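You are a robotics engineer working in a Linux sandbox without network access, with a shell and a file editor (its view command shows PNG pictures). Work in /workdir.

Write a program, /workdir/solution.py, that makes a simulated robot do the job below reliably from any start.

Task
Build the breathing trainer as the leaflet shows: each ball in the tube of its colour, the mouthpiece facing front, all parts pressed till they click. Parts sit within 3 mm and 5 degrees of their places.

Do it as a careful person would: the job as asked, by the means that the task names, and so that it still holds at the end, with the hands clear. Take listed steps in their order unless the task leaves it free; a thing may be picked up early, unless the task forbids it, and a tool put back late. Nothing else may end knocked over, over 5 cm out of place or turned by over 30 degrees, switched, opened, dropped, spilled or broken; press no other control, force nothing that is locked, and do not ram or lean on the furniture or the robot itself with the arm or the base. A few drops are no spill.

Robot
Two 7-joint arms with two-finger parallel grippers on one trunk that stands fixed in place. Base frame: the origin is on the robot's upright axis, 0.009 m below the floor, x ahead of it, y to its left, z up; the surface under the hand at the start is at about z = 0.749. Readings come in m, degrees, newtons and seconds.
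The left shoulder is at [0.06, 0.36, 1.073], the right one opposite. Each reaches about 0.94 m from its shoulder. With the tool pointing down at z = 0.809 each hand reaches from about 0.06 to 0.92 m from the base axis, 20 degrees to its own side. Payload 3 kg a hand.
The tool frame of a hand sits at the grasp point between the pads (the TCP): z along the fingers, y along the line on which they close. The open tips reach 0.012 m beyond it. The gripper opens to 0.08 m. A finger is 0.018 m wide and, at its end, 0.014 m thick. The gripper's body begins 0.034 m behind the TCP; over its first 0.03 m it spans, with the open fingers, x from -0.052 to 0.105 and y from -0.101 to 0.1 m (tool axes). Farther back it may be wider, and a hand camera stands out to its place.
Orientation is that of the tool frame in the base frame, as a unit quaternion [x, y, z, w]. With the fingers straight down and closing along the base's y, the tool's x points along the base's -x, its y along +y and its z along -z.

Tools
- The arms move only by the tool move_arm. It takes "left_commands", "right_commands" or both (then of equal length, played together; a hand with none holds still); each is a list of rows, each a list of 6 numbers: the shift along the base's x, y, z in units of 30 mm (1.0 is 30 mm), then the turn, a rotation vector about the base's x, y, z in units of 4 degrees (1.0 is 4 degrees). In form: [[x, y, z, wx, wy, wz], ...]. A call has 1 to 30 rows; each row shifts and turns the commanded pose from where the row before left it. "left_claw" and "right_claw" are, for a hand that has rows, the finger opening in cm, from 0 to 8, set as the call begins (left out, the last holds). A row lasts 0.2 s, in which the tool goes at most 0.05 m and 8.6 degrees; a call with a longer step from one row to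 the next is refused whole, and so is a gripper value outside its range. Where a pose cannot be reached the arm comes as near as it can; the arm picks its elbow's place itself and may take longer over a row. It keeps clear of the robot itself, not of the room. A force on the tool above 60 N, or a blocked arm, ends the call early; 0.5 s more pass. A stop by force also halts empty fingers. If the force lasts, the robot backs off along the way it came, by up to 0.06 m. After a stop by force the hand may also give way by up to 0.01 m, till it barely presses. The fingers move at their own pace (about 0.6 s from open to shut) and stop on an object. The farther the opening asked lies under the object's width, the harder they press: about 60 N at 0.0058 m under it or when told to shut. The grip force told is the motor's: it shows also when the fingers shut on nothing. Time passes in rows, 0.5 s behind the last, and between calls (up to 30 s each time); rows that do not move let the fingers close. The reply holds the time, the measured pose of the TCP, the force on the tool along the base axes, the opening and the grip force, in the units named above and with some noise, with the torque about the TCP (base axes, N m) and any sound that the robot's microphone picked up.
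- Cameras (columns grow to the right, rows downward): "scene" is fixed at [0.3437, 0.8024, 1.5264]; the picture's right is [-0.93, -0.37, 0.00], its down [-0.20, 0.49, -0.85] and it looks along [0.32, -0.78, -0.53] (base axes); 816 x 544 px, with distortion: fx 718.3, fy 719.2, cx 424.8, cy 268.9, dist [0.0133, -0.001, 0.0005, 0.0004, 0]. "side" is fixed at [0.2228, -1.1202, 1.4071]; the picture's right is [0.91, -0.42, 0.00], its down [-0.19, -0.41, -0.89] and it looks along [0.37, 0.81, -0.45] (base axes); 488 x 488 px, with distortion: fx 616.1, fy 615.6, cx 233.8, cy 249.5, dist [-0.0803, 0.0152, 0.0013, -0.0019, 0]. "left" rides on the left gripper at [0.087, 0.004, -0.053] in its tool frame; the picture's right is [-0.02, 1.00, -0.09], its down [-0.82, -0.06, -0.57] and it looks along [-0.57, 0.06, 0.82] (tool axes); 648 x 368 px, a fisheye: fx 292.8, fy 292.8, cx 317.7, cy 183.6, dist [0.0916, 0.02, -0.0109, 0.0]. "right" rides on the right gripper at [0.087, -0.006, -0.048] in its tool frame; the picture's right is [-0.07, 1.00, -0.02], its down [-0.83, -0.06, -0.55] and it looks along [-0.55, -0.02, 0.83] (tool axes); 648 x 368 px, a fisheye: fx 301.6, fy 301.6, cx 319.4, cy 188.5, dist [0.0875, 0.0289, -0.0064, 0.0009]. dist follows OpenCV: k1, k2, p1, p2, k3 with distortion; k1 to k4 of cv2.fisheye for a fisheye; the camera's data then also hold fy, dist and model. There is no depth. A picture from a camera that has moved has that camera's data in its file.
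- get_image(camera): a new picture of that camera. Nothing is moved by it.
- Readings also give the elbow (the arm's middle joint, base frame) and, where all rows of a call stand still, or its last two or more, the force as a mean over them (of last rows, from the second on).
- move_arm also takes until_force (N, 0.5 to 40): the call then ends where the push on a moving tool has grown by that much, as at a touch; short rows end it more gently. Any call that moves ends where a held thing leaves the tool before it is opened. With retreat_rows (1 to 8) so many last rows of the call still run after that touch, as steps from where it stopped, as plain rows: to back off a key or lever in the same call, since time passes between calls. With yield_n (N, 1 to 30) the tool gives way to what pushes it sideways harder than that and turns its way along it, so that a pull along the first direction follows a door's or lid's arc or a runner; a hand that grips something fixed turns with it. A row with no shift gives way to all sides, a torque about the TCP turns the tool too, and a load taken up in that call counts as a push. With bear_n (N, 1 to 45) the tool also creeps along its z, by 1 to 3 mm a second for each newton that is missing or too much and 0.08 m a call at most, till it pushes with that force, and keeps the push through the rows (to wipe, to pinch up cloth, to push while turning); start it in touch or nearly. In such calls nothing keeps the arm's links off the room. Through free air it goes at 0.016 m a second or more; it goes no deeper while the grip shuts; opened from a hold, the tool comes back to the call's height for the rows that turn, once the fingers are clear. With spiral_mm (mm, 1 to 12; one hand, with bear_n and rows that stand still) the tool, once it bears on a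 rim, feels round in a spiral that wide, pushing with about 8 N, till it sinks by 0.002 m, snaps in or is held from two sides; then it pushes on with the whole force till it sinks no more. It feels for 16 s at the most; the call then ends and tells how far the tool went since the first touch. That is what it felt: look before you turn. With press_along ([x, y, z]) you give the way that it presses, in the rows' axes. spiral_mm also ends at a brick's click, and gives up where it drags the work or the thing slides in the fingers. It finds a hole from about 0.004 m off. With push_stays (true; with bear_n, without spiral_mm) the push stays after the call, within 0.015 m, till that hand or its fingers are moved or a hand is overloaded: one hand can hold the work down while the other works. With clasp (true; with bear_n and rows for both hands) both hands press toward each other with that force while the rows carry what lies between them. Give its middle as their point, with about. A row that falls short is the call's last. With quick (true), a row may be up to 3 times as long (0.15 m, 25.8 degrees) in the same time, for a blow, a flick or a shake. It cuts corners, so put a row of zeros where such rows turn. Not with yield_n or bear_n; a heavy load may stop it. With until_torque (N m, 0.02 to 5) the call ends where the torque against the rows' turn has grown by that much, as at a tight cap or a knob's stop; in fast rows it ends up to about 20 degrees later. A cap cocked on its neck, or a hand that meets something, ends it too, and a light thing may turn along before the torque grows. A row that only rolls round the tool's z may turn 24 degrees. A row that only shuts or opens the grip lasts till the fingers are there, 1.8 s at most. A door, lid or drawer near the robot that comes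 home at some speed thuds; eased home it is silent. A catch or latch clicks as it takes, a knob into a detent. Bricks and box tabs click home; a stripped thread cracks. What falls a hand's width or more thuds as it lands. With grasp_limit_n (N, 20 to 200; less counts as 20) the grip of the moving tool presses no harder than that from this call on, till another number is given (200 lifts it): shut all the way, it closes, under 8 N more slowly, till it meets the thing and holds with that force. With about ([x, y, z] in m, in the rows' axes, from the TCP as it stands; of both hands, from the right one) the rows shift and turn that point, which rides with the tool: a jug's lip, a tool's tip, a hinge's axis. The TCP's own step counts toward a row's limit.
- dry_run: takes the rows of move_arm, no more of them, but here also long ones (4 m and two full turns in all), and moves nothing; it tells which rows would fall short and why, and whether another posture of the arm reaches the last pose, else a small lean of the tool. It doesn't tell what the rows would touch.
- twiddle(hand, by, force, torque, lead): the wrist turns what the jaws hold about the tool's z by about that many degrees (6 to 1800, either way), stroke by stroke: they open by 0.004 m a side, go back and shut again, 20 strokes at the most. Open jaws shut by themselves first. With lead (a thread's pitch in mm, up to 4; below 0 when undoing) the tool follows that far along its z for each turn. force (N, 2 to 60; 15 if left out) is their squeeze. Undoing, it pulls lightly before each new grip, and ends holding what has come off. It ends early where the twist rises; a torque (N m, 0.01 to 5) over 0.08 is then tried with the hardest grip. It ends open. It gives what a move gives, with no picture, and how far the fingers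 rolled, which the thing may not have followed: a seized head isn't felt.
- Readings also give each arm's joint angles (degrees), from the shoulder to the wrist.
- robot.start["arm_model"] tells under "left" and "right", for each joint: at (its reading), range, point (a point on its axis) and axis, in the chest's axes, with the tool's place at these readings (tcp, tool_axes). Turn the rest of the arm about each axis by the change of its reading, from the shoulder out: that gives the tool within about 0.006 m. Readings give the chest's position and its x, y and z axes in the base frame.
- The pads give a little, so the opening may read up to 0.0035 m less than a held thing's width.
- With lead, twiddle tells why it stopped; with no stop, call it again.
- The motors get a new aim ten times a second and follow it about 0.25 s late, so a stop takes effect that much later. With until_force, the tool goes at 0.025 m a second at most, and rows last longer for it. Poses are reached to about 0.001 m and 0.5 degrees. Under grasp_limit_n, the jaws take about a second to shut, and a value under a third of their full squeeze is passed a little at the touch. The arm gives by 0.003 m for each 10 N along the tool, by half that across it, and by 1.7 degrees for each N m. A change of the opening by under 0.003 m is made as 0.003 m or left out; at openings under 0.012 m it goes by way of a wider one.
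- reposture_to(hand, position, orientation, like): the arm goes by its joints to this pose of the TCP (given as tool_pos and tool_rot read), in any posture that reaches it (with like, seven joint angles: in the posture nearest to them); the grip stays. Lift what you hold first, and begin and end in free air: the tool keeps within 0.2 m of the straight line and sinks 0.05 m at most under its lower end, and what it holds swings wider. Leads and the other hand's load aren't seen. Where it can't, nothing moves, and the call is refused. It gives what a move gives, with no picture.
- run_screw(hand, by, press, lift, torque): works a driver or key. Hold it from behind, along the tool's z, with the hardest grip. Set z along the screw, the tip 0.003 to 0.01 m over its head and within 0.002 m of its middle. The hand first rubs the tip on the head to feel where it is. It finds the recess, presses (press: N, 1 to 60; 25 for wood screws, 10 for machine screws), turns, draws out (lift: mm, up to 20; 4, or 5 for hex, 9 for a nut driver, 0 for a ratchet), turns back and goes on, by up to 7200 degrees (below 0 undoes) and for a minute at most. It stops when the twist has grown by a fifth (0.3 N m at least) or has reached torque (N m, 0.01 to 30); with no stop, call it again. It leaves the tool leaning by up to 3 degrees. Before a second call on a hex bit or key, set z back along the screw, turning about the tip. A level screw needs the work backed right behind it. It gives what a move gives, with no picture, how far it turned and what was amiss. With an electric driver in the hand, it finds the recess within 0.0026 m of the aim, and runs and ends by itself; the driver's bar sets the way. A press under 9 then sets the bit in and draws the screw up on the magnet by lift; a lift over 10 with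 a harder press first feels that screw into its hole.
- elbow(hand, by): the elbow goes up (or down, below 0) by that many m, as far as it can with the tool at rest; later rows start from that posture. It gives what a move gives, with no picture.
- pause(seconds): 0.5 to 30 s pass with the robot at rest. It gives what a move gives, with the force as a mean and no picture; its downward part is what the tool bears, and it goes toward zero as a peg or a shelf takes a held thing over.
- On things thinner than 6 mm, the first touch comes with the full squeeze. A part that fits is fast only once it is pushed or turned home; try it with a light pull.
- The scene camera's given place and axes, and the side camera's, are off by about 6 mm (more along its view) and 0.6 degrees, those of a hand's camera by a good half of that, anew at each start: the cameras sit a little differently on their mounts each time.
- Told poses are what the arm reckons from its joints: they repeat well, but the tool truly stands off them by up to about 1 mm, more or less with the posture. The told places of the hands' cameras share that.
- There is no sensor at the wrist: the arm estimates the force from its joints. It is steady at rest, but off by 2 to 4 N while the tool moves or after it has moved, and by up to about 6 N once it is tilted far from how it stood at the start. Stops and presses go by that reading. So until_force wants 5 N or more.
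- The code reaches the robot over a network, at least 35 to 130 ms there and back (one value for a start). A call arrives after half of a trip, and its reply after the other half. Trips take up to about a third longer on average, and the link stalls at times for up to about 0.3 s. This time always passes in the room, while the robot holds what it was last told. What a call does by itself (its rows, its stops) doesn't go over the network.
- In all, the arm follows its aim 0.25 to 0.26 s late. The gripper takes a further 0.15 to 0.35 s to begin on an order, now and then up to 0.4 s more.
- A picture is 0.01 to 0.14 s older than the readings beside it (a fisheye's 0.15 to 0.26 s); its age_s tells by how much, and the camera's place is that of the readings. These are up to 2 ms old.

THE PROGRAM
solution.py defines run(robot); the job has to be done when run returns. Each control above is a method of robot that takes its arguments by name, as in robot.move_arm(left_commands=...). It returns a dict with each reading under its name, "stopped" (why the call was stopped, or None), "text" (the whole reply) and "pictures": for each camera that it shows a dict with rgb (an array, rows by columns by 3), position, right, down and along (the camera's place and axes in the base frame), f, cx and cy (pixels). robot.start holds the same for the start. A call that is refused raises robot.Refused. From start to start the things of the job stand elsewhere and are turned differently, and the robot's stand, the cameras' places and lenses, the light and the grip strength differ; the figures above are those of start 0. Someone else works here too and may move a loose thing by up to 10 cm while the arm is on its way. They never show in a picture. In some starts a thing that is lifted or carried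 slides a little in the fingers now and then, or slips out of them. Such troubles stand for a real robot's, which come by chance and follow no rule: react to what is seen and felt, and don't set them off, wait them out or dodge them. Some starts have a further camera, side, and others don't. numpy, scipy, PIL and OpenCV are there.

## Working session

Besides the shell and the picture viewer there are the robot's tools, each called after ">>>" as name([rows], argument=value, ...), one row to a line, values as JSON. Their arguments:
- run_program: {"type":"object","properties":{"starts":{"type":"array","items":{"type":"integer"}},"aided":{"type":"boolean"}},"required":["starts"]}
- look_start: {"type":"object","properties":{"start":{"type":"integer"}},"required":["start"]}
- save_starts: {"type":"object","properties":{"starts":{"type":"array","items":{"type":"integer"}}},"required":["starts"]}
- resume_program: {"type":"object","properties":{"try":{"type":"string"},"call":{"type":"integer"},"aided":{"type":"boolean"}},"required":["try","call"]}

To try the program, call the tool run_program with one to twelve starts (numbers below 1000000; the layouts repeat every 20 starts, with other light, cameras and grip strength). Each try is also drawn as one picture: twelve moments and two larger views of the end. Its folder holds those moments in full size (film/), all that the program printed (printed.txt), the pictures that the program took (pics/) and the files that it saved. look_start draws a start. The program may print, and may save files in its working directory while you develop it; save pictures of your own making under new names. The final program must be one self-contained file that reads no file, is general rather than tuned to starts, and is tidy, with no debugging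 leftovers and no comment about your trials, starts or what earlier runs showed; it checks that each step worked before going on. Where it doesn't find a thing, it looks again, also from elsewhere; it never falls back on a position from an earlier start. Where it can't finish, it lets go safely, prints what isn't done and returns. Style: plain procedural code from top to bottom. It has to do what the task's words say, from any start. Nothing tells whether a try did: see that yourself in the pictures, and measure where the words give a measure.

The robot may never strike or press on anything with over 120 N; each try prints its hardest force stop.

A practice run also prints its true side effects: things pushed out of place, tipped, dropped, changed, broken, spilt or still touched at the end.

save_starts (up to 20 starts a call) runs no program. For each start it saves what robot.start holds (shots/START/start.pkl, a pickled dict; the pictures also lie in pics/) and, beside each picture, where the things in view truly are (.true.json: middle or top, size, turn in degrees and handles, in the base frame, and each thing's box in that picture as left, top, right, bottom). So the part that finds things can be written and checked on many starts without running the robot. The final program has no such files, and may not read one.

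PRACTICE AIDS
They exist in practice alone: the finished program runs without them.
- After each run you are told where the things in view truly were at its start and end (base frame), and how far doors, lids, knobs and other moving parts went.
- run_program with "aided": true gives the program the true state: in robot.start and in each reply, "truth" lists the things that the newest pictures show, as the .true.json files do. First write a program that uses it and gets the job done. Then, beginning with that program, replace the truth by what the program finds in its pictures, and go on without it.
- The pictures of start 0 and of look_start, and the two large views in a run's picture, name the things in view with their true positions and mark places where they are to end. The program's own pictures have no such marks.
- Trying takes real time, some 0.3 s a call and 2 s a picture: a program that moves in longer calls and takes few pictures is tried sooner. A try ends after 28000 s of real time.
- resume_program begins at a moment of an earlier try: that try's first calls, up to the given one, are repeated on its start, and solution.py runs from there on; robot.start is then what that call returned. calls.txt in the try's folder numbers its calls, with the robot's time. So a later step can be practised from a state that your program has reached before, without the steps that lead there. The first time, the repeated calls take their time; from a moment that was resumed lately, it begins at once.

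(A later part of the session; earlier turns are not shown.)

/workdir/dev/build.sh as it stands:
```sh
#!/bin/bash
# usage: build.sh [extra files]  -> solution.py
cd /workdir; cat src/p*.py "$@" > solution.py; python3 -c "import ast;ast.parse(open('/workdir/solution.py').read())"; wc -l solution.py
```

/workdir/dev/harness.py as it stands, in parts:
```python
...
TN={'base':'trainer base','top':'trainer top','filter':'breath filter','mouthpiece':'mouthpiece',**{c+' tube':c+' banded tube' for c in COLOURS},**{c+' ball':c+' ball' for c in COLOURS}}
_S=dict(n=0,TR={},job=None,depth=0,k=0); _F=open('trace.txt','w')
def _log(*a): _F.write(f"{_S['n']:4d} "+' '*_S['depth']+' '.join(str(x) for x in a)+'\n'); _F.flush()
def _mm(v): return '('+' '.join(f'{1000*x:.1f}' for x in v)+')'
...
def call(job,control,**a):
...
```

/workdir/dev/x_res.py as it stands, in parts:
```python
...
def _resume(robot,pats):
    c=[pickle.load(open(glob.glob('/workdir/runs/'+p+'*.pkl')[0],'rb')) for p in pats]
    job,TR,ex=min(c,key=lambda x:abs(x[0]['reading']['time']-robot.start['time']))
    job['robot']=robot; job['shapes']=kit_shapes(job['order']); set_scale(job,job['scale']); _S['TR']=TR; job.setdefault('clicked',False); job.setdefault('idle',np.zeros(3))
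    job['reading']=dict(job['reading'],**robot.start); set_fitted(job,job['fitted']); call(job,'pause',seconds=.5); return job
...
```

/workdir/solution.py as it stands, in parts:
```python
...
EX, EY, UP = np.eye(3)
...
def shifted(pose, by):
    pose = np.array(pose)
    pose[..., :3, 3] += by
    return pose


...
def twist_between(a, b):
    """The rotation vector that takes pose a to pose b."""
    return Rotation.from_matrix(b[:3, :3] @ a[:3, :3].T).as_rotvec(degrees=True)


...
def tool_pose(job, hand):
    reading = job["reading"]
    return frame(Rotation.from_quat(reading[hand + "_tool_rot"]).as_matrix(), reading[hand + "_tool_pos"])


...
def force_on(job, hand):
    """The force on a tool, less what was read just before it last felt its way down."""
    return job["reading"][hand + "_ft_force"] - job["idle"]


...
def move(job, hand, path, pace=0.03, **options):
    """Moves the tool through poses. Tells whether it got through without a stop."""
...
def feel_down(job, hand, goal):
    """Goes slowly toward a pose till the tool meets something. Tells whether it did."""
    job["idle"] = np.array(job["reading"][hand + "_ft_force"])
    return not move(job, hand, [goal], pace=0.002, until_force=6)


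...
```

```bash
cd /workdir && cat src/p4*.py src/p7*.py
```

```text
# ---------------------------------------------------------------- arm kinematics

def read_arm(start, hand):
    arm = {key: np.array(value, float) for key, value in start["arm_model"][hand].items()}
    chest = frame(np.array(start["chest axes"]).T, start["chest position"])
    arm["point"] = apply(chest, arm["point"])
    arm["axis"] = unit(arm["axis"] @ chest[:3, :3].T)
    arm["tool"] = chest @ frame(arm["tool_axes"].T, arm["tcp"])
    arm["low"], arm["high"] = arm["range"][:, 0] + 4.0, arm["range"][:, 1] - 4.0
    arm["low"][3] = 32.0  # the elbow is stretched here
    return arm


def forward(arm, joints):
    """Tool poses, joint axes and joint points for rows of joint angles."""
    rotation, offset = np.tile(np.eye(3), (len(joints), 1, 1)), np.zeros((len(joints), 3))
    axes, points = [], []
    for axis, point, angle in zip(arm["axis"], arm["point"], np.radians(joints - arm["at"]).T):
        axes.append(rotation @ axis)
        points.append(rotation @ point + offset)
        cross, angle = np.cross(np.eye(3), axis), angle[:, None, None]
        rotation = rotation @ (np.eye(3) + np.sin(angle) * cross + (1 - np.cos(angle)) * (cross @ cross))
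        offset = points[-1] - rotation @ point
    moved = np.tile(np.eye(4), (len(joints), 1, 1))
    moved[:, :3, :3], moved[:, :3, 3] = rotation, offset
    return moved @ arm["tool"], np.stack(axes, 1), np.stack(points, 1)


def lean_of(tools):
    return angle_between(-UP, tools[..., :3, 2])


def yaw_of(tools):
    """The turn about the vertical that is left when a tool's lean is taken back."""
    lean = unit(np.cross(-UP, tools[..., :3, 2])) * lean_of(tools)[..., None]
    return heading(-(turn(lean, -1.0) @ tools[..., :3, :3])[..., 0])


def tool_rotation(yaw, pitch=0.0):
    """Fingers down and the camera looking toward yaw; pitch swings the fingers that way."""
    return turn(UP, yaw) @ turn(EY, -pitch) @ FINGERS_DOWN


def shoulder_to_wrist(arm, tools):
    return tools[..., :3, 3] - 0.207 * tools[..., :3, 2] - arm["point"][0]


def reach_to(job, points):
    """How far points are from the nearer shoulder, seen from above."""
    return np.min([np.linalg.norm((points - arm["point"][0])[..., :2], axis=-1) for arm in job["arms"].values()], 0)


def inverse(job, hand, tools):
    """Elbow-up joint angles for tool poses, and each posture's strain (inf where out of reach)."""
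    arm, tools = job["arms"][hand], np.reshape(tools, (-1, 4, 4))
    joints, strain = np.tile([0.0, 30, 0, 95, 0, 55, 0], (len(tools), 1)), np.full(len(tools), np.inf)
    near = np.linalg.norm(shoulder_to_wrist(arm, tools), axis=1) < 0.81
    if not near.any():
        return joints, strain
    goal, q = tools[near], joints[near]
    bearing = heading(shoulder_to_wrist(arm, goal))
    q[:, 0] = -SIDE[hand] * bearing
    q[:, 6] = wrap(SIDE[hand] * (yaw_of(goal) - bearing) + 45) - 45
    for k in range(36):
        q = np.clip(q, arm["low"], arm["high"])
        now, axes, points = forward(arm, q)
        twist = Rotation.from_matrix(goal[:, :3, :3] @ now[:, :3, :3].transpose(0, 2, 1)).as_rotvec()
        error = np.hstack([goal[:, :3, 3] - now[:, :3, 3], 0.3 * twist])
        columns = np.concatenate([np.cross(axes, now[:, None, :3, 3] - points), 0.3 * axes], 2)
        pull = (columns @ error[..., None])[..., 0]
        free = ~(((q <= arm["low"]) & (pull < 0)) | ((q >= arm["high"]) & (pull > 0)))
        columns = columns * free[..., None]
        rows = columns.transpose(0, 2, 1)
        relax = -np.radians(q) * [0, 0, 0.3, 0, 0.1, 0, 0] * (k < 20)
        wanted = error[..., None] - rows @ relax[..., None]
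        step = relax + (columns @ np.linalg.solve(rows @ columns + 2e-4 * np.eye(6), wanted))[..., 0]
        q = q + np.degrees(step / np.maximum(1, np.abs(step).max(1, keepdims=True) / 0.35))
    room = np.minimum(q - arm["low"], arm["high"] - q)
    effort = (ramp(room, 25, 0) ** 2).sum(1) + ramp(np.abs(q[:, 4]), 60, 150) + ramp(np.abs(q[:, 2]), 40, 90)
    reached = (np.linalg.norm(error, axis=1) < 0.0008) & (points[:, 3, 2] > arm["point"][0, 2] - 0.09)
    joints[near], strain[near] = q, np.where(reached, effort, np.inf)
    return joints, strain


# ---------------------------------------------------------------- robot calls

def call(job, control, **arguments):
    """Uses a control, and keeps track of the readings, of clicks and of what the hands hold."""
    reply = getattr(job["robot"], control)(**arguments)
    job["reading"] = dict(job["reading"], **reply)
    job["clicked"] |= any(sound in str(reply.get("heard")) for sound in ("snap", "click"))
    for hand, hold in job["held"].items():
        job["poses"][hold["name"]] = tool_pose(job, hand) @ hold["pose"]
    return reply


def tool_pose(job, hand):
    reading = job["reading"]
    return frame(Rotation.from_quat(reading[hand + "_tool_rot"]).as_matrix(), reading[hand + "_tool_pos"])


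def joint_angles(job, hand):
    return np.array(job["reading"][hand + "_joint angles"])


def opening(job, hand):
    return job["reading"][hand + "_grip_width"]


def force_on(job, hand):
    """The force on a tool, less what was read just before it last felt its way down."""
    return job["reading"][hand + "_ft_force"] - job["idle"]


def rows_along(start, path, pace):
    rows = []
    for goal in path:
        way, twist = (goal - start)[:3, 3], twist_between(start, goal)
        count = int(max(np.linalg.norm(way) / pace, np.linalg.norm(twist) / 8.0)) + 1
        rows += [(np.append(way / 0.03, twist / 4.0) / count).tolist()] * count
        start = goal
    return rows


def move(job, hand, path, pace=0.03, **options):
    """Moves the tool through poses. Tells whether it got through without a stop."""
    rows = rows_along(tool_pose(job, hand), path, pace)
    for first in range(0, len(rows), 30):
        if call(job, "move_arm", **{hand + "_commands": rows[first:first + 30]}, **options)["stopped"]:
            return False
    return True


def in_reach(job, hand, path):
    """Asks the arm whether it can follow a path from its present posture."""
    path = [path[k] for k in np.unique(np.linspace(0, len(path) - 1, 30).round().astype(int))]
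    rows = [np.append((b - a)[:3, 3] / 0.03, twist_between(a, b) / 4.0).tolist()
            for a, b in zip([tool_pose(job, hand)] + path, path)]
    return "fall short" not in call(job, "dry_run", **{hand + "_commands": rows})["text"]


def set_fingers(job, hand, width, **options):
    centimetres = float(np.clip(100 * width, 0.0, 8.0))
    call(job, "move_arm", **{hand + "_commands": [[0.0] * 6], hand + "_claw": centimetres}, **options)


def take_picture(job, camera):
    call(job, "pause", seconds=0.8)  # a picture is older than the readings beside it
    return make_view(job, camera, call(job, "get_image", camera=camera)["pictures"][camera])


# ---------------------------------------------------------------- choosing grasps

ANY_TURN = range(0, 360, 15)
# Where a part can be gripped: place and width (mm), the hand's turns about the part's z, and a cost.
HANDLES = {
    "base": [((0, POST_Y, 94), 12.0, (off, 180 + off), abs(off) / 40) for off in range(-75, 91, 15)]
    + [((0, PORT_Y, 40), 21.8, ANY_TURN, 4.0)],
    "top": [((x, 0, 12), 58.0, (0, 180), abs(x) / 25) for x in (0, -20, 20, -42, 42)],
    "tube": [((0, 0, z), 29.0, ANY_TURN, 0.0) for z in (92, 75, 52, 30)],
    "ball": [((0, 0, 4), 21.0, ANY_TURN, 0.0)],
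    "filter": [((0, 0, 25), 48.0, ANY_TURN, 0.0), ((0, 0, 49), 22.0, ANY_TURN, 0.5), ((0, 0, 2), 28.6, ANY_TURN, 1.0)],
    "mouthpiece": [(apply(SPOUT, (0, 0, 18)), 27.0, (90, 270), 0.0), ((0, 0, 8), 28.6, ANY_TURN, 0.3)]
    + [((0, y, z), 28.6, (90, 270), (z - 16) / 5 + abs(y) / 10) for y in (0, -3) for z in (16, 18, 20, 22, 24, 26)],
}
PLAY = 0.011  # how much wider than a part the fingers open
HOVER = 0.06


def grasps_of(job, name):
    """A part's grasps in its frame. Those of one family differ only by a turn about a round part's axis.

    Only firm ones can push a part home: held by its spout, the mouthpiece cocks and jams."""
    model, rows = job["models"][name], []
    for k, (place, width, turns, cost) in enumerate(HANDLES[model["type"]]):
        place, width = np.array(place) * job["scale"] / 1000, width * job["scale"] / 1000
        pitches = range(-50, 51, 10) if model["type"] in ("ball", "base") else range(-170, 181, 10)
        tools = np.array([frame(tool_rotation(yaw, pitch), place) for pitch in pitches for yaw in turns])
        low, high = hand_boxes(job, "left", width + 0.004)
        free = ((clearance((low[:FINGER_BOXES], high[:FINGER_BOXES]), tools, model["skin"], 0.004) > 0)
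                & (clearance((low[FINGER_BOXES:], high[FINGER_BOXES:]), tools, model["skin"], 0.004) > 0.003))
        rows += [(tools[i], width, cost, 1000 * k + (i // len(turns) if model["round"] else i), abs(place[1]) < 0.005)
                 for i in np.nonzero(free)[0]]
    return dict(zip(("tool", "width", "cost", "family", "firm"), map(np.array, zip(*rows))))


def above_floor(job, name, pose, tools, widths):
    """Raises tool poses till the fingertips clear what a part rests on. Gives them and how far each rose."""
    floor = pose[2, 3] - 0.0062 * job["scale"] if "ball" in name else job["bench"] + 0.0015
    slopes = np.abs(tools[:, 2, :3])
    tips = tools[:, 2, 3] - slopes[:, 0] * 0.009 - slopes[:, 1] * (widths / 2 + 0.02) - slopes[:, 2] * FINGER_TIP
    rise = np.maximum(0.0, floor - tips)
    return shifted(tools, rise[:, None] * UP), rise


def pose_costs(job, hand, tools, widths, ways_in, points):
    """What tool poses cost in strain, lean and tightness, also along ways in; inf where they can't be taken."""
    costs = np.full(len(tools), np.inf)
    if len(tools):
        points = points[np.linalg.norm(points - tools[:, :3, 3].mean(0), axis=1) < 0.45]
    for width in np.unique(widths):
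        low, high = hand_boxes(job, hand, width)
        low[FINGER_BOXES:] -= 0.003
        high[FINGER_BOXES:] += 0.003
        gaps = lowest_point((low[FINGER_BOXES:], high[FINGER_BOXES:]), tools) - job["bench"]
        able = np.nonzero((widths == width) & (lean_of(tools) < 72) & (gaps > 0))[0]
        joints, strain = inverse(job, hand, tools[able])
        costs[able] = strain + (lean_of(tools[able]) / 45) ** 2
        able, joints = able[np.isfinite(strain)], joints[np.isfinite(strain)]
        if not len(able):
            continue
        gaps[able] = np.minimum(gaps[able], arm_clearance(job, hand, joints, points))
        near = points[cKDTree(tools[able, :2, 3]).query(points[:, :2])[0] < 0.22]
        for offset in [np.zeros(3)] + [share * way for way in ways_in for share in (0.3, 0.65, 1.0)]:
            gaps[able] = np.minimum(gaps[able], clearance((low, high), shifted(tools, offset)[able], near, 0.016))
            costs[able[gaps[able] < 0.0003]] = np.inf
            able = able[np.isfinite(costs[able])]
        for way in ways_in:
            costs[able] += 0.2 * inverse(job, hand, shifted(tools, way)[able])[1]
        costs[able] += 2 * ramp(gaps[able], 0.016, 0) ** 2
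    return costs


def pick_costs(job, hand, name, grasps):
    """The tool poses that take a part where it is, and their costs."""
    pose = job["poses"][name]
    tools, rise = above_floor(job, name, pose, pose @ grasps["tool"], grasps["width"])
    slant = np.degrees(np.arcsin(np.minimum(1, np.abs(tools[:, 2, 1]))))
    costs = np.where((rise < 0.0095) & (slant < 40), grasps["cost"] + (slant / 15) ** 2, np.inf)
    able = np.isfinite(costs)
    doubtful = clutter_near(job, name, 0.03)  # stereo smears round a part's outline
    costs[able] += pose_costs(job, hand, tools[able], grasps["width"][able] + PLAY, [-HOVER * tools[able, :3, 2], 0.05 * UP],
                              obstacles(dict(job, clutter=job["clutter"][~doubtful]), name))
    aside = tools[:, :3, 1] * (grasps["width"][:, None] / 2 + 0.013)
    tips = [tools[:, :3, 3] + side * aside - back * tools[:, :3, 2] for side in (1, -1) for back in (0.0, 0.018)]
    crowding = cKDTree(job["clutter"][doubtful]).query_ball_point(tips, 0.012, return_length=True).sum(0)
    return tools, costs + 0.2 * crowding


def place_costs(job, hand, name, goal, grasps, able):
    """What it costs to set a part at a goal and let go, with each of the grasps that are able."""
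    tools = above_floor(job, name, goal, goal @ grasps["tool"], grasps["width"])[0][able]
    costs = np.where(able, grasps["cost"], np.inf)
    costs[able] += pose_costs(job, hand, tools, grasps["width"][able] + 0.005,
                              [-0.05 * tools[:, :3, 2], 0.06 * UP], obstacles(job, name))
    return costs


def meeting(job, giver, give, take, places):
    """The cheapest pose, at one of some places, of a part that one hand gives by a grasp and the other takes."""
    across = unit((take[:3, 2] - give[:3, 2]) * SIDE[giver])
    downward = unit(take[:3, 2] + give[:3, 2] + 1e-4 * np.cross(across, give[:3, 1]))
    level = np.array([np.cross(downward, across), across, -downward])
    angles = np.array(list(product(range(0, 360, 30), (0, -25, 25), (0, -30, 30))))
    rotations = Rotation.from_euler("yxz", angles, degrees=True).as_matrix() @ level
    poses = np.reshape([frame(rotation, place - rotation @ give[:3, 3]) for rotation in rotations for place in places],
                       (-1, 4, 4))
    costs = 2 * ramp(within_bench(job, poses[:, :3, 3]), 0.08, -0.02) + 6 * ((poses @ give)[:, 2, 3] - job["bench"] - 0.26)
    stands = [(giver, give), (OTHER[giver], take)]
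    stands += [(hand, grasp @ frame(position=-HOVER * UP)) for hand, grasp in stands]
    points = thinned(obstacles(job), 0.01)
    for hand, grasp in stands:
        tools = poses @ grasp
        costs[(lean_of(tools) > 100) | (lowest_point(hand_boxes(job, hand, 0.08), tools) < job["bench"] + 0.03)] = np.inf
        able = np.isfinite(costs)
        joints, strain = inverse(job, hand, tools[able])
        strain[arm_clearance(job, hand, joints, points) < 0.02] = np.inf
        costs[able] += 0.5 * strain + (lean_of(tools[able]) / 180) ** 2
    for k in np.argsort(costs)[:min(200, np.isfinite(costs).sum())]:
        if all(clearance(hand_boxes(job, hand, 0.08), [poses[k] @ grasp], points)[0] > 0.025 for hand, grasp in stands):
            return costs[k], poses[k]
    return np.inf, None


def plan_handover(job, giver, give, width, grasps, costs, tries):
    """How the other hand best takes over, given what its grasps cost: cost, grasp's index and part's pose."""
    apart = angle_between(grasps["tool"][:, :3, 2], give[:3, 2])
    costs = np.where(apart > 75, costs + ramp(apart, 110, 75), np.inf)
    points = apply(give, hand_points(job, giver, width + PLAY))
    for taken in np.unique(grasps["width"]):
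        able = np.isfinite(costs) & (grasps["width"] == taken)
        gaps = clearance(hand_boxes(job, OTHER[giver], taken + PLAY), grasps["tool"][able], points, 0.02)
        costs[able] += np.where(gaps > 0.003, 1.5 * ramp(gaps, 0.02, 0) ** 2, np.inf)
    best = (np.inf, None, None)
    places = [(x, y, job["bench"] + 0.26) for x, y in ((0.6, 0.0), (0.6, 0.12), (0.6, -0.12), (0.66, 0.0))]
    for k in np.argsort(costs)[:tries]:
        if costs[k] + 0.3 < best[0]:
            cost, pose = meeting(job, giver, give, grasps["tool"][k], places)
            best = cheapest(best, (cost + costs[k], k, pose))
    return best


def least_by_family(grasps, costs):
    least = np.full(grasps["family"].max() + 1, np.inf)
    np.minimum.at(least, grasps["family"], costs)
    return least[grasps["family"]]


def plan_route(job, name, goals, may_hand_over, firmly=False):
    """The cheapest way to pick a part up so that it can be set at one of some goals (cost and pose), or None."""
    grasps, best = grasps_of(job, name), {"cost": np.inf}
    goals, usable = sorted(goals, key=lambda goal: goal[0]), grasps["firm"] | (not firmly)
    picks = {hand: pick_costs(job, hand, name, grasps) for hand in HANDS}

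    def route(cost, hand, k, onward=None):
        grasp = np.linalg.inv(job["poses"][name]) @ picks[hand][0][k]
        found = {"cost": cost, "hand": hand, "grasp": grasp, "width": grasps["width"][k], "onward": onward}
        return found if cost < best["cost"] else best

    for goal_cost, goal in goals:
        for hand, (_, costs) in picks.items():
            able = usable & (goal_cost + least_by_family(grasps, costs) < best["cost"])
            costs = goal_cost + costs + least_by_family(grasps, place_costs(job, hand, name, goal, grasps, able))
            best = route(costs.min(), hand, costs.argmin())
    for hand, (tools, costs) in picks.items() if may_hand_over and goals else []:
        if costs.min() + 3 < best["cost"]:
            onward = least_by_family(grasps, place_costs(job, OTHER[hand], name, goals[0][1], grasps, usable))
            for k in np.argsort(costs)[:40]:
                if costs[k] + onward.min() + 3.5 < best["cost"]:
                    give = np.linalg.inv(job["poses"][name]) @ tools[k]
                    cost = plan_handover(job, hand, give, grasps["width"][k], grasps, onward, 4)[0]
                    best = route(costs[k] + cost + 2.5, hand, k, (grasps, onward))
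    return best if np.isfinite(best["cost"]) else None


def placing(job, hand, goals):
    """The cheapest of some goals for what a hand holds, as it sits in the fingers: cost and tool pose."""
    hold, best = job["held"][hand], (np.inf, None)
    name, model = hold["name"], job["models"][hold["name"]]
    grasp = np.linalg.inv(hold["pose"])
    tools = np.array([frame(turn(UP, yaw)) @ grasp for yaw in (range(0, 360, 10) if model["round"] else [0])])
    grasps = {"tool": tools, "width": np.full(len(tools), hold["width"]), "cost": 0.0}
    for goal_cost, goal in sorted(goals, key=lambda goal: goal[0]):
        if goal_cost < best[0]:
            placed, rise = above_floor(job, name, goal, goal @ tools, grasps["width"])
            costs = goal_cost + place_costs(job, hand, name, goal, grasps, rise < 0.008) + 200 * rise
            best = cheapest(best, (costs.min(), placed[costs.argmin()]))
    return best


def fingertip_pose(job, spots, width, points, pitches, yaws=ANY_TURN, ways=()):
    """The cheapest way to set the fingertips' lowest edge on one of some spots: cost, hand and tool pose."""
    tools = np.array([frame(tool_rotation(yaw, pitch), spot) @ frame(position=(-0.009 * np.sign(pitch), 0, -FINGER_TIP))
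                      for spot in spots for yaw in yaws for pitch in pitches])
    best = (np.inf, None, None)
    for hand in HANDS:
        costs = pose_costs(job, hand, tools, np.full(len(tools), width), [0.04 * UP, *ways], points)
        costs += np.linalg.norm(tool_pose(job, hand)[:3, 3] - spots[0])
        best = cheapest(best, (costs.min(), hand, tools[costs.argmin()]))
    return best
```

```bash
cd /workdir && cat dev/x_res.py dev/res.sh && cat > /tmp/x.py <<'EOF'
def _state(job,h,n,T,tag=''):
    call(job,'get_image',camera=h); t=_S['TR'][TN[n]]; f=_S['TR']['breath filter']
    _log(tag,_mm((tool_pose(job,h)-T)[:3,3]),twist_between(T,tool_pose(job,h)).round(1),force_on(job,h).round(0),t['centre'],t['tilt'],t['yaw'],f['centre'][:2],f['tilt'])
def run(robot):
    job=_resume(robot,['019_start12/d0030']); h='right'; n='mouthpiece'
    tool=tool_pose(job,h); tool[:3,3]=(.5792,-.0303,.8148)
    for method in ('twist','rock'):
      for off in [(0,0),(1.2,0),(-1.2,0),(0,1.2)]:
        _log('=====',method,off)
        T=shifted(tool,np.array([*off,0])/1000)
        move(job,h,[shifted(T,.018*UP)],pace=.005)
        feel_down(job,h,shifted(T,.003*UP)); _state(job,h,n,tool,'touch')
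        for k in range(5):
            if tool_pose(job,h)[2,3]<tool[2,3]+.0042: break
            dz=-np.clip((9-force_on(job,h)[2])*.0003,0,.003)
            ax=UP*1.5 if method=='twist' else EX*.6
            rows=[[0,0,dz/.03,0,0,0]]+[[0,0,0,*(s*ax)] for s in (1,0,-1,-1,0,1)]
            call(job,'move_arm',right_commands=np.array(rows,float).tolist()); _state(job,h,n,tool,method)
        if tool_pose(job,h)[2,3]<tool[2,3]+.007: tool[:2,3]=tool_pose(job,h)[:2,3]
        move(job,h,[shifted(tool_pose(job,h),.02*UP)],pace=.003); _state(job,h,n,tool,'up')
EOF
cat dev/harness.py > /tmp/h.py; sed -n '/^def _resume/,/^def run/p' dev/x_res.py | head -n -1 >> /tmp/h.py; cat /tmp/x.py >> /tmp/h.py; dev/build.sh /tmp/h.py; python -m py_compile solution.py && echo ok
```

```text
import glob
def _resume(robot,pats):
    c=[pickle.load(open(glob.glob('/workdir/runs/'+p+'*.pkl')[0],'rb')) for p in pats]
    job,TR,ex=min(c,key=lambda x:abs(x[0]['reading']['time']-robot.start['time']))
    job['robot']=robot; job['shapes']=kit_shapes(job['order']); set_scale(job,job['scale']); _S['TR']=TR; job.setdefault('clicked',False); job.setdefault('idle',np.zeros(3))
    job['reading']=dict(job['reading'],**robot.start); set_fitted(job,job['fitted']); call(job,'pause',seconds=.5); return job
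def _run(robot):
    job=_resume(robot,PATS); left,middle,right=job['order']
    if not job['fitted']: persist(job,bring_base)
    for n in [c+k for k in(' tube',' ball') for c in(middle,left,right)]+['top','filter','mouthpiece']:
        if n not in job['fitted']:
            if not persist(job,fit_part,n): print('FAILED',n); break
            if ONE: break
    persist(job,free_hands)
#!/bin/bash
# dev/res.sh ONE pat...   builds a resume version
cd /workdir; one=$1; shift; (cat dev/harness.py dev/x_res.py; echo "ONE=$one; PATS='$*'.split()") > /tmp/xx.py; dev/build.sh /tmp/xx.py
2239 solution.py
ok
```

>>> resume_program(try="019_start12", call=711, aided=true)

```text
start 12: the program crashed; ended at 1105 s after 0 calls; force stops 0; side effects: bt mouthpiece is still touched; picture: runs/022_start12/film.png
truly, at the start (base frame, m): trainer base middle [0.854, 0.12, 0.795], turned 8.0 degrees; red ball middle [0.783, -0.326, 0.764], turned 22.0 degrees; yellow ball middle [0.818, -0.226, 0.761], turned -102.0 degrees; green ball middle [0.808, -0.272, 0.761], turned -102.0 degrees; red banded tube middle [0.721, 0.149, 0.755], turned 71.0 degrees; yellow banded tube middle [0.821, -0.106, 0.79], turned -65.0 degrees; green banded tube middle [0.695, -0.144, 0.755], turned -155.0 degrees; trainer top middle [0.603, 0.132, 0.75], turned 50.0 degrees; breath filter middle [0.692, -0.238, 0.764], turned 38.0 degrees; mouthpiece middle [0.631, -0.339, 0.765], turned -71.0 degrees; white dust cap middle [0.583, 0.25, 0.749], turned -80.0 degrees; blue eye cup middle [0.571, 0.344, 0.761], turned -78.0 degrees; blue dust cap middle [0.681, 0.273, 0.749], turned -128.0 degrees; grooved post middle [0.759, 0.35, 0.829], turned -111.0 degrees; white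 eye cup middle [0.651, 0.383, 0.761], turned -56.0 degrees; ball holder middle [0.808, -0.272, 0.748], turned -102.0 degrees
truly, at the end (base frame, m): trainer base middle [0.613, -0.03, 0.795], turned -90.0 degrees; red ball middle [0.625, 0.009, 0.761], turned -4.0 degrees; yellow ball middle [0.626, -0.031, 0.761], turned -102.0 degrees; green ball middle [0.626, -0.07, 0.761], turned 18.0 degrees; red banded tube middle [0.626, 0.01, 0.8], turned 70.0 degrees; yellow banded tube middle [0.626, -0.03, 0.8], turned -125.0 degrees; green banded tube middle [0.626, -0.07, 0.8], turned -70.0 degrees; trainer top middle [0.635, -0.03, 0.849], turned -89.0 degrees; breath filter middle [0.58, -0.03, 0.786], turned -52.0 degrees; mouthpiece middle [0.571, -0.03, 0.837], turned -89.0 degrees; white dust cap middle [0.583, 0.25, 0.749], turned -80.0 degrees; top sign middle [0.593, 0.549, 0.766], turned -60.0 degrees; eye pad box middle [0.637, 0.708, 0.772], turned -97.0 degrees; blue dust cap middle [0.681, 0.273, 0.749], turned -128.0 degrees; ball holder middle [0.808, -0.272, 0.748], turned -102.0 degrees; eye pad box middle [0.613, 0.788, 0.772], turned -81.0 degrees
Traceback (most recent call last):
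  File "solution.py", line 2224, in run
    job=_resume(robot,['019_start12/d0030']); h='right'; n='mouthpiece'
  File "solution.py", line 2209, in _resume
    c=[pickle.load(open(glob.glob('/workdir/runs/'+p+'*.pkl')[0],'rb')) for p in pats]
                        ^^^^
NameError: name 'glob' is not defined. Did you forget to import 'glob'?
```

```bash
cd /workdir; cut -c1-160 runs/022_start12/trace.txt | grep -v stopped
```

```text
(no output)
```

```bash
cd /workdir && cat > dev/x.sh <<'EOF'
#!/bin/bash
cd /workdir; cat dev/harness.py dev/x_res.py /tmp/x.py > /tmp/h.py; dev/build.sh /tmp/h.py; python -m py_compile solution.py && echo ok
EOF
chmod +x dev/x.sh; dev/x.sh
```

```text
2243 solution.py
ok
```

>>> resume_program(try="019_start12", call=711, aided=true)

```text
start 12: the program ran to its end; ended at 1231 s after 121 calls; force stops 0; side effects: bt mouthpiece is still touched; picture: runs/023_start12/film.png
truly, at the start (base frame, m): trainer base middle [0.854, 0.12, 0.795], turned 8.0 degrees; red ball middle [0.783, -0.326, 0.764], turned 22.0 degrees; yellow ball middle [0.818, -0.226, 0.761], turned -102.0 degrees; green ball middle [0.808, -0.272, 0.761], turned -102.0 degrees; red banded tube middle [0.721, 0.149, 0.755], turned 71.0 degrees; yellow banded tube middle [0.821, -0.106, 0.79], turned -65.0 degrees; green banded tube middle [0.695, -0.144, 0.755], turned -155.0 degrees; trainer top middle [0.603, 0.132, 0.75], turned 50.0 degrees; breath filter middle [0.692, -0.238, 0.764], turned 38.0 degrees; mouthpiece middle [0.631, -0.339, 0.765], turned -71.0 degrees; white dust cap middle [0.583, 0.25, 0.749], turned -80.0 degrees; blue eye cup middle [0.571, 0.344, 0.761], turned -78.0 degrees; blue dust cap middle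 [0.681, 0.273, 0.749], turned -128.0 degrees; grooved post middle [0.759, 0.35, 0.829], turned -111.0 degrees; white eye cup middle [0.651, 0.383, 0.761], turned -56.0 degrees; ball holder middle [0.808, -0.272, 0.748], turned -102.0 degrees
truly, at the end (base frame, m): trainer base middle [0.609, -0.029, 0.795], turned -89.0 degrees; red ball middle [0.62, 0.012, 0.761], turned -8.0 degrees; yellow ball middle [0.622, -0.029, 0.761], turned -101.0 degrees; green ball middle [0.622, -0.068, 0.761], turned 17.0 degrees; red banded tube middle [0.621, 0.012, 0.8], turned 71.0 degrees; yellow banded tube middle [0.622, -0.028, 0.8], turned -124.0 degrees; green banded tube middle [0.623, -0.068, 0.8], turned -69.0 degrees; trainer top middle [0.631, -0.028, 0.849], turned -88.0 degrees; breath filter middle [0.576, -0.029, 0.786], turned -51.0 degrees; mouthpiece middle [0.576, -0.029, 0.847], turned -90.0 degrees; white dust cap middle [0.583, 0.25, 0.749], turned -80.0 degrees; top sign middle [0.593, 0.549, 0.766], turned -60.0 degrees; eye pad box middle [0.637, 0.708, 0.772], turned -97.0 degrees; blue dust cap middle [0.681, 0.273, 0.749], turned -128.0 degrees; ball holder middle [0.808, -0.272, 0.748], turned -102.0 degrees; eye pad box middle [0.613, 0.788, 0.772], turned -81.0 degrees
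```

```bash
cd /workdir; cut -c1-160 runs/023_start12/trace.txt | grep -v stopped
```

```text
   1 ===== twist (0, 0)
   4 touch (0.2 0.1 10.4) [ 0.   0.  -0.1] [-1.  0.  3.] [0.572, -0.03, 0.829] 0 -90.0 [0.58, -0.03] 0
   6 twist (-0.1 0.0 9.9) [-0.  -0.5  0.1] [-1. -0.  5.] [0.572, -0.03, 0.829] 1 -90.0 [0.58, -0.03] 0
   8 twist (-0.1 0.3 9.6) [-0.1 -0.5 -0. ] [-1. -1.  6.] [0.572, -0.03, 0.828] 1 -90.0 [0.58, -0.03] 0
  10 twist (0.0 0.3 9.1) [ 0.2 -0.3 -0.3] [-2.  0.  8.] [0.572, -0.03, 0.828] 1 -90.0 [0.58, -0.03] 0
  12 twist (0.0 0.3 9.1) [ 0.  -0.3 -0.1] [-1. -0.  8.] [0.572, -0.03, 0.828] 1 -90.0 [0.58, -0.03] 0
  14 twist (0.1 0.4 9.0) [-0.1 -0.3 -0. ] [-2. -1.  8.] [0.572, -0.03, 0.828] 0 -90.0 [0.58, -0.03] 0
  16 up (-0.6 -0.8 26.4) [-0.1 -0.2  0.1] [0. 1. 1.] [0.572, -0.031, 0.845] 0 -90.0 [0.58, -0.03] 0
  16 ===== twist (1.2, 0)
  19 touch (1.9 -0.1 10.7) [-0.   0.2  0.1] [-1. -1.  1.] [0.575, -0.03, 0.83] 6 -90.0 [0.58, -0.03] 0
  21 twist (1.1 0.4 10.0) [ 0.2  0.1 -0.2] [ 0. -1.  3.] [0.574, -0.03, 0.83] 6 -90.0 [0.58, -0.03] 0
  23 twist (1.1 0.5 9.1) [ 0.2 -0.2 -0.3] [-1. -1.  5.] [0.574, -0.03, 0.829] 6 -90.0 [0.58, -0.03] 0
  25 twist (1.1 0.6 8.9) [ 0.3 -0.2 -0.2] [-1. -1.  6.] [0.574, -0.03, 0.829] 6 -90.0 [0.58, -0.03] 0
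  27 twist (1.0 0.5 8.5) [ 0.2 -0.1 -0.2] [-2. -1.  9.] [0.574, -0.03, 0.828] 6 -90.0 [0.58, -0.03] 0
  29 twist (1.0 0.5 8.4) [ 0.2 -0.2 -0.1] [-3. -2.  8.] [0.574, -0.03, 0.828] 6 -90.0 [0.58, -0.03] 0
  31 up (0.7 0.5 25.3) [ 0.1 -0.1  0. ] [ 0. -1. -2.] [0.574, -0.03, 0.845] 6 -90.0 [0.58, -0.03] 0
  31 ===== twist (-1.2, 0)
  34 touch (-0.6 -0.1 13.8) [ 0.2 -0.3  0. ] [-1.  2.  1.] [0.573, -0.031, 0.833] 6 -90.0 [0.58, -0.03] 0
  36 twist (-0.7 0.1 12.0) [ 0.2  0.2 -0.2] [-1.  1.  0.] [0.573, -0.031, 0.832] 5 -90.0 [0.578, -0.031] 0
  38 twist (-0.9 -0.1 10.0) [-0.3  0.1 -0.2] [-1.  0.  3.] [0.572, -0.031, 0.83] 6 -90.0 [0.578, -0.031] 0
  40 twist (-0.9 0.2 9.4) [ 0.   0.2 -0.1] [-2. -0.  4.] [0.572, -0.03, 0.829] 6 -90.0 [0.578, -0.03] 0
  42 twist (-1.0 0.4 8.9) [ 0.1  0.  -0.3] [-1.  0.  8.] [0.572, -0.03, 0.829] 6 -90.0 [0.578, -0.03] 0
  44 twist (-0.9 0.0 8.7) [-0.   0.  -0.5] [-2. -0.  8.] [0.572, -0.03, 0.828] 6 -90.0 [0.578, -0.03] 0
  46 up (-1.1 -0.2 25.4) [-0.2  0.1 -0.2] [-0.  0. -1.] [0.572, -0.03, 0.845] 6 -90.0 [0.578, -0.03] 0
  46 ===== twist (0, 1.2)
  49 touch (0.5 0.9 12.1) [ 0.3  0.  -0.2] [1. 1. 0.] [0.574, -0.03, 0.832] 6 -90.0 [0.578, -0.03] 0
  51 twist (0.2 1.4 10.3) [0.1 0.  0. ] [0. 1. 2.] [0.574, -0.029, 0.83] 8 -90.0 [0.578, -0.029] 0
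  53 twist (0.0 1.5 9.4) [ 0.5 -0.2  0.1] [-1.  0.  4.] [0.574, -0.029, 0.83] 10 -90.0 [0.578, -0.029] 0
  55 twist (-0.1 1.8 8.8) [0.2 0.1 0. ] [-0. -1.  7.] [0.575, -0.029, 0.829] 11 -90.0 [0.578, -0.029] 0
  57 twist (-0.1 1.9 8.6) [ 0.2 -0.2  0.3] [-3. -1.  6.] [0.575, -0.029, 0.829] 11 -90.0 [0.578, -0.029] 0
  59 twist (0.0 1.7 8.2) [ 0.4 -0.2 -0.1] [-1. -1.  8.] [0.575, -0.029, 0.828] 11 -90.0 [0.578, -0.029] 0
  61 up (0.0 1.4 24.2) [ 0.2 -0.1 -0.1] [-1. -1. -2.] [0.574, -0.029, 0.844] 11 -90.0 [0.578, -0.029] 0
  61 ===== rock (0, 0)
  64 touch (0.6 0.3 10.5) [ 0.3  0.  -0.2] [-1. -0.  1.] [0.575, -0.03, 0.831] 12 -90.0 [0.577, -0.03] 0
  66 rock (0.4 0.6 9.8) [ 0.4  0.4 -0.1] [-1.  0.  3.] [0.575, -0.03, 0.83] 12 -90.0 [0.577, -0.03] 0
  68 rock (0.2 0.4 9.1) [0.4 0.  0.2] [-1.  0.  6.] [0.575, -0.03, 0.829] 12 -90.0 [0.577, -0.03] 0
  70 rock (0.2 0.5 8.8) [ 0.4  0.1 -0.1] [-1. -1.  9.] [0.575, -0.03, 0.829] 13 -90.0 [0.577, -0.03] 0
  72 rock (0.2 0.5 8.7) [0.1 0.1 0. ] [-2.  0.  8.] [0.575, -0.03, 0.829] 13 -90.0 [0.577, -0.03] 0
  74 rock (0.3 0.5 8.7) [ 0.6  0.2 -0.1] [-2. -1.  8.] [0.575, -0.03, 0.829] 13 -90.0 [0.577, -0.03] 0
  76 up (0.6 -0.3 25.1) [ 0.4  0.4 -0.1] [-2. -0. -1.] [0.575, -0.031, 0.845] 13 -90.0 [0.577, -0.03] 0
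  76 ===== rock (1.2, 0)
  79 touch (1.2 0.2 10.3) [-0.2 -0.1 -0. ] [-1.  0.  2.] [0.576, -0.03, 0.831] 13 -90.0 [0.577, -0.03] 0
  81 rock (1.2 0.3 9.9) [ 0.3 -0.3 -0.2] [-1. -2.  6.] [0.576, -0.03, 0.83] 13 -90.0 [0.577, -0.03] 0
  83 rock (0.9 0.2 9.7) [ 0.  -0.1 -0.1] [-1.  1.  7.] [0.576, -0.03, 0.83] 14 -90.0 [0.577, -0.03] 0
  85 rock (0.8 0.3 9.5) [-0.1 -0.5 -0.1] [-2. -0.  7.] [0.576, -0.03, 0.83] 14 -90.0 [0.577, -0.03] 0
  87 rock (0.8 0.2 9.5) [ 0.3 -0.5  0.2] [-2.  1.  9.] [0.576, -0.03, 0.83] 14 -90.0 [0.577, -0.03] 0
  89 rock (0.9 0.3 9.2) [-0.  -0.1  0.1] [-2. -0.  8.] [0.576, -0.03, 0.83] 15 -90.0 [0.577, -0.03] 0
  91 up (1.2 0.4 25.9) [-0.1 -0.  -0. ] [ 0. -1. -0.] [0.576, -0.03, 0.847] 15 -90.0 [0.577, -0.03] 0
  91 ===== rock (-1.2, 0)
  94 touch (-1.0 0.0 10.1) [-0.1 -0.1  0.1] [-0. -0.  2.] [0.574, -0.03, 0.831] 15 -90.0 [0.575, -0.03] 0
  96 rock (-1.2 0.2 9.1) [ 0.  -0.1 -0. ] [-0.  0.  5.] [0.574, -0.03, 0.83] 15 -90.0 [0.575, -0.03] 0
  98 rock (-1.3 0.3 8.7) [-0.1 -0.  -0. ] [-2. -2.  8.] [0.574, -0.03, 0.829] 15 -90.0 [0.575, -0.03] 0
 100 rock (-1.4 0.3 8.6) [-0.1 -0.  -0. ] [-2. -2.  7.] [0.574, -0.03, 0.829] 15 -90.0 [0.575, -0.03] 0
 102 rock (-1.6 0.2 8.5) [ 0.   0.1 -0.1] [-2. -1.  7.] [0.574, -0.03, 0.829] 15 -90.0 [0.575, -0.03] 0
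 104 rock (-1.6 0.2 8.2) [-0.1 -0.1 -0.1] [-2. -2.  9.] [0.574, -0.03, 0.829] 15 -90.0 [0.575, -0.03] 0
 106 up (-1.5 0.1 25.1) [-0.1 -0.  -0.1] [ 0.  0. -1.] [0.574, -0.03, 0.846] 15 -90.0 [0.575, -0.03] 0
 106 ===== rock (0, 1.2)
 109 touch (0.1 0.8 10.5) [-0.2 -0.   0.3] [-1.  1.  0.] [0.576, -0.03, 0.831] 16 -90.0 [0.575, -0.03] 0
 111 rock (0.3 0.7 10.1) [ 0.1 -0.3  0. ] [-2. -2.  4.] [0.576, -0.03, 0.831] 16 -90.0 [0.575, -0.03] 0
 113 rock (0.8 0.9 9.7) [-0.   0.1  0.1] [-2. -2.  7.] [0.577, -0.03, 0.831] 17 -90.0 [0.576, -0.03] 0
 115 rock (0.7 1.0 9.8) [0.2 0.  0. ] [ 0. -2.  8.] [0.577, -0.029, 0.831] 18 -90.0 [0.575, -0.03] 0
 117 rock (0.6 1.1 9.8) [ 0.1 -0.3  0. ] [-3. -3.  9.] [0.577, -0.029, 0.831] 18 -90.0 [0.576, -0.029] 0
 119 rock (0.6 1.3 9.7) [-0.2 -0.5  0.2] [-1. -2.  9.] [0.577, -0.029, 0.831] 18 -90.0 [0.576, -0.029] 0
 121 up (0.0 1.5 26.2) [-0.  -0.3  0.2] [-1.  0. -0.] [0.576, -0.029, 0.847] 18 -90.0 [0.576, -0.029] 0
```

```bash
cd /workdir && ls runs/023_start12/film | head -20; ls runs/023_start12/pics | head -5; cat src/p5*.py
```

```text
00_1104s.png
01_1104s.png
02_1163s.png
03_1163s.png
04_1163s.png
05_1163s.png
06_1225s.png
07_1225s.png
08_1225s.png
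09_1225s.png
10_1231s.png
11_1231s.png
774_right.json
774_right.png
776_right.json
776_right.png
778_right.json


# ---------------------------------------------------------------- room for the hand

FINGER_BOXES = 6
FINGER_TIP = 0.012


def hand_boxes(job, hand, width):
    """Lower and upper corners of boxes that cover the hand, in its tool frame; the fingers come first."""
    inner = 500 * width
    finger = [((-9, inner, -10), (9, inner + 14, 1000 * FINGER_TIP)),
              ((-10, inner + 2, -24), (10, inner + 21, -10)),
              ((-11, inner + 2, -40), (11, inner + 27, -24))]
    finger += [((x0, -y1, z0), (x1, -y0, z1)) for (x0, y0, z0), (x1, y1, z1) in finger]
    lens = 1000 * job["lenses"][hand][:3, 3]
    body = [((-21, -102, -70), (21, 102, -37)),
            ((-31, -104, -110), (31, 104, -70)),
            ((-52, -20, -76), (-21, 20, -34)),
            (lens - (17, 16, 9), lens + (17, 16, 9)),
            (lens - (9, 16, 17), lens + (9, 16, 17)),
            ((21, -12, -100), (80, 12, -52)),
            ((-55, -55, -200), (55, 55, -110))]
    boxes = np.array(finger + body) / 1000
    return boxes[:, 0], boxes[:, 1]


def stereo_points(job, views):
    """Points on textured surfaces in the first picture's camera frame, from pictures a few centimetres apart."""
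    u, v = np.meshgrid(np.arange(-262, 262) / 250, np.arange(-154, 154) / 250)
    angle, eye = np.hypot(u, v), camera_pose(job, views[0])
    rays = np.dstack([u * np.sinc(angle / np.pi), v * np.sinc(angle / np.pi), np.cos(angle)])
    few_rays = cv2.resize(rays, None, fx=0.25, fy=0.25, interpolation=cv2.INTER_AREA)
    roots = [np.sqrt(view["rgb"].astype(np.float32) + 10) for view in views]
    details = [cv2.GaussianBlur(root, (0, 0), 0.8) - cv2.GaussianBlur(root, (0, 0), 2.5) for root in roots]

    def laid_on_rays(k, nearness):
        pixels = project(job, views[k], apply(eye, few_rays / nearness)).astype(np.float32)
        return cv2.remap(details[k], cv2.resize(pixels, None, fx=4, fy=4), None, cv2.INTER_LINEAR)

    def energy(image):
        return cv2.blur(image * image, (7, 7))[::2, ::2].sum(2)

    first, levels = laid_on_rays(0, 1.0), np.arange(0.05, 8.5, 0.07)
    costs = np.array([sum(energy(laid_on_rays(k, level) - first) for k in range(1, len(views))) for level in levels])
    best, least = costs.argmin(0), costs.min(0)
    rival = np.where(np.abs(np.arange(len(levels))[:, None, None] - best) > 3, costs, np.inf).min(0)
    own = (first[::2, ::2] ** 2).sum(2)
    sure = ((least < 0.8 * energy(first)) & (rival > 2 * least) & (best > 15) & (best < len(levels) - 1)
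            & (own > 0.7 * energy(first)) & (own > 8 * np.median(own)))
    before, here, after = (costs[(best[sure] + k,) + np.nonzero(sure)] for k in (-1, 0, 1))
    nearness = levels[best[sure]] + 0.035 * (before - after) / (before - 2 * here + after + 1e-9)
    return rays[::2, ::2][sure] / nearness[:, None]


def thinned(points, spacing):
    return points[np.unique(np.round(points / spacing), axis=0, return_index=True)[1]]


def obstacles(job, *but):
    """Points on the clutter and on the parts that are not in a hand."""
    but += tuple(hold["name"] for hold in job["held"].values())
    return np.vstack([job["clutter"]] + [apply(pose, job["models"][name]["skin"])
                                         for name, pose in job["poses"].items() if name not in but])


def lowest_point(boxes, tools):
    low, high = boxes
    upward = tools[:, 2, :3]
    return tools[:, 2, 3] + (upward @ (low + high).T - np.abs(upward) @ (high - low).T).min(1) / 2


def clearance(boxes, tools, points, enough=0.03):
    """For each tool pose, the least gap between points and boxes that ride on the tool."""
    low, high = boxes
    middle, half = (low.min(0) + high.max(0)) / 2, (high.max(0) - low.min(0)) / 2 + enough
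    gaps = np.full(len(tools), enough)
    for k, tool in enumerate(tools):
        local = unapply(tool, points)
        for axis in (2, 0, 1):
            local = local[np.abs(local[:, axis] - middle[axis]) < half[axis]]
        beyond = np.maximum(low.T[..., None] - local.T[:, None], local.T[:, None] - high.T[..., None])
        gaps[k] = (np.linalg.norm(np.maximum(beyond, 0), axis=0) + np.minimum(beyond.max(0), 0)).min(initial=enough)
    return gaps


def forearm_line(job, hand, joints):
    tools, _, places = forward(job["arms"][hand], joints)
    return np.array([tools[:, :3, 3] - 0.21 * tools[:, :3, 2]] + list(np.linspace(places[:, 4], places[:, 3], 6)[:4]))


def arm_clearance(job, hand, joints, points):
    """For each posture, the least gap that wrist and forearm leave to points and to the bench."""
    line = forearm_line(job, hand, joints)
    gaps = cKDTree(points).query(line, eps=0.05, distance_upper_bound=0.13)[0]
    return np.minimum(gaps, line[..., 2] - job["bench"]).min(0) - 0.085


# ---------------------------------------------------------------- moving about

def hand_points(job, hand, width):
    low, high = hand_boxes(job, hand, width)
    lattices = [np.meshgrid(*(np.linspace(a, b, int((b - a) / (0.005 if k < FINGER_BOXES else 0.014)) + 2)
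                              for a, b in zip(low[k], high[k]))) for k in range(len(low))]
    return np.vstack([np.stack(lattice, -1).reshape(-1, 3) for lattice in lattices])


def arm_points(job, hand):
    """Points on a hand, its wrist and its forearm as they stand."""
    balls = forearm_line(job, hand, joint_angles(job, hand)[None]) + thinned(sphere(0.075, 0), 0.03)
    return np.vstack([apply(tool_pose(job, hand), hand_points(job, hand, opening(job, hand))), balls.reshape(-1, 3)])


def free_heights(job, hand, tools, floor):
    """For tool poses, the height from which hand and load pass over what is under them, and over a floor."""
    points, heights = obstacles(job), np.full(GRID.shape[:2], floor)
    np.maximum.at(heights, cell_of(points), points[:, 2])
    heights = cv2.dilate(heights, cv2.getStructuringElement(cv2.MORPH_ELLIPSE, (11, 11)))
    body = [thinned(hand_points(job, hand, opening(job, hand)), 0.01), thinned(sphere(0.075, -0.21), 0.02)]
    if hand in job["held"]:
        hold = job["held"][hand]
        body.append(thinned(apply(hold["pose"], job["models"][hold["name"]]["skin"]), 0.007))
    body = np.vstack(body)
    placed = (apply(tool, body) for tool in tools)
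    return tools[:, 2, 3] + 0.02 + np.array([np.max(heights[cell_of(points)] - points[:, 2]) for points in placed])


def cheapest_cells(costs, first, last):
    """The cheapest chain of neighbouring cells between two cells of a grid."""
    total = np.full(costs.shape, np.inf)
    total[last] = 0.0
    steps = np.hypot(*np.mgrid[-1:2, -1:2])
    for _ in range(2 * sum(costs.shape)):
        total = np.minimum(total, costs + ndimage.grey_erosion(total, structure=-steps, mode="constant", cval=np.inf))
    chain, padded = [first], np.pad(total, 1, constant_values=np.inf)
    while chain[-1] != last:
        row, column = chain[-1]
        down, right = divmod((padded[row:row + 3, column:column + 3] + steps + 9e9 * (steps == 0)).argmin(), 3)
        chain.append((row + down - 1, column + right - 1))
    return tuple(np.array(chain).T)


def overhead(job, hand, tool, height):
    """A reachable pose at a height over a tool pose, drawn in as far as needed, and its joint angles."""
    inward = -unit(shoulder_to_wrist(job["arms"][hand], tool) * [1, 1, 0])
    tools = np.array([shifted(tool, UP * max(0.0, height - tool[2, 3]) + inward * pull)
                      for pull in (0.0, 0.01, 0.025, -0.025, 0.05, -0.05, 0.1)])
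    joints, strain = inverse(job, hand, tools)
    k = np.isfinite(strain).argmax()
    return tools[k], joints[k]


def way_to(job, hand, goal):
    """Poses that lead to above a goal, clear of the other arm. A load goes low, and round things rather than over."""
    start, loaded = tool_pose(job, hand), hand in job["held"]
    ends = inverse(job, hand, [start, goal])[0]
    line = np.linspace(*ends, int(np.abs((ends[1] - ends[0]) / [1.7, 2.5, 2.5, 2.5, 6, 6, 7]).max()) + 2)
    line = forward(job["arms"][hand], line)[0]
    line[0], line[-1] = start, goal
    aside = np.cross(UP, goal[:3, 3] - start[:3, 3])
    floor = job["bench"] + 0.12 * (not loaded and np.linalg.norm(aside) > 0.1)
    other = thinned(arm_points(job, OTHER[hand]), 0.02)
    for spread in (0, 9):
        offsets = 0.02 * np.arange(-spread, spread + 1)
        tools = np.vstack([shifted(line, offset * unit(aside)) for offset in offsets])
        needed = free_heights(job, hand, tools, floor)
        near_ends = [end[2, 3] - (3 if loaded else 1) * np.linalg.norm((tools - end)[:, :2, 3], axis=1)
                     for end in (start, goal)]
        tools[:, 2, 3] = np.max([needed] + near_ends, 0, initial=0 if loaded else min(start[2, 3], goal[2, 3]))
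        joints, strain = inverse(job, hand, tools)
        gaps = np.minimum(clearance(hand_boxes(job, hand, opening(job, hand)), tools, other),
                          arm_clearance(job, hand, joints, other))
        costs = np.minimum(strain, 50) + 50 * ramp(gaps, 0.02, -0.01) + 40 * (needed - needed.min())
        if loaded:
            costs += 10 * ramp(within_bench(job, tools[:, :3, 3]), 0.04, -0.02)
        chain = cheapest_cells(costs.reshape(len(offsets), -1), (spread, 0), (spread, len(line) - 1))
        way = tools.reshape(len(offsets), -1, 4, 4)[chain]
        if costs.max() < (1.5 if loaded else 12):
            break
    way[:, 2, 3] = ndimage.grey_closing(ndimage.maximum_filter1d(way[:, 2, 3], 3), 5)
    return list(way)


def steer(job, hand, goal, **options):
    """Goes straight to a pose and takes out what is left of the error."""
    for _ in range(3):
        if not move(job, hand, [goal], **options):
            raise Setback("the %s hand was stopped on its way" % hand)
        tool = tool_pose(job, hand)
        if np.linalg.norm(tool[:3, 3] - goal[:3, 3]) < 0.0015 and np.abs(tool - goal).max() < 0.015:
            return
    raise Setback("the %s hand falls short of a pose" % hand)


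def reposture(job, hand, tool, joints):
    call(job, "reposture_to", hand=hand, position=tool[:3, 3].tolist(), like=joints.tolist(),
         orientation=Rotation.from_matrix(tool[:3, :3]).as_quat().tolist())


def follow(job, hand, way, goal):
    """Goes along a way, and from its end gently down to a goal."""
    way = way + [shifted(goal, min(0.02, way[-1][2, 3] - goal[2, 3]) * UP)]
    if not move(job, hand, way, 0.022 if hand in job["held"] else 0.04):
        raise Setback("the %s hand was stopped on its way" % hand)
    steer(job, hand, goal, until_force=12)


def travel(job, hand, goal):
    """Takes a hand to a pose, past whatever stands between."""
    way = way_to(job, hand, goal)
    if not in_reach(job, hand, way + [goal]):
        move(job, hand, [overhead(job, hand, way[0], job["bench"] + 0.34)[0]])
        reposture(job, hand, *overhead(job, hand, goal, job["bench"] + 0.34))
        way = way[-1:]
    follow(job, hand, way, goal)


def park(job, hand):
    """Takes a hand out of the way, and its arm back to the usual posture."""
    place = frame(tool_rotation(25 * SIDE[hand]), (0.56, 0.6 * SIDE[hand], job["bench"] + 0.33))
    if np.abs(tool_pose(job, hand) - place).max() > 0.02:
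        travel(job, hand, place)
        joints = inverse(job, hand, place)[0][0]
        if np.abs(joint_angles(job, hand) - joints).max() > 35:
            reposture(job, hand, place, joints)
            steer(job, hand, place)
```

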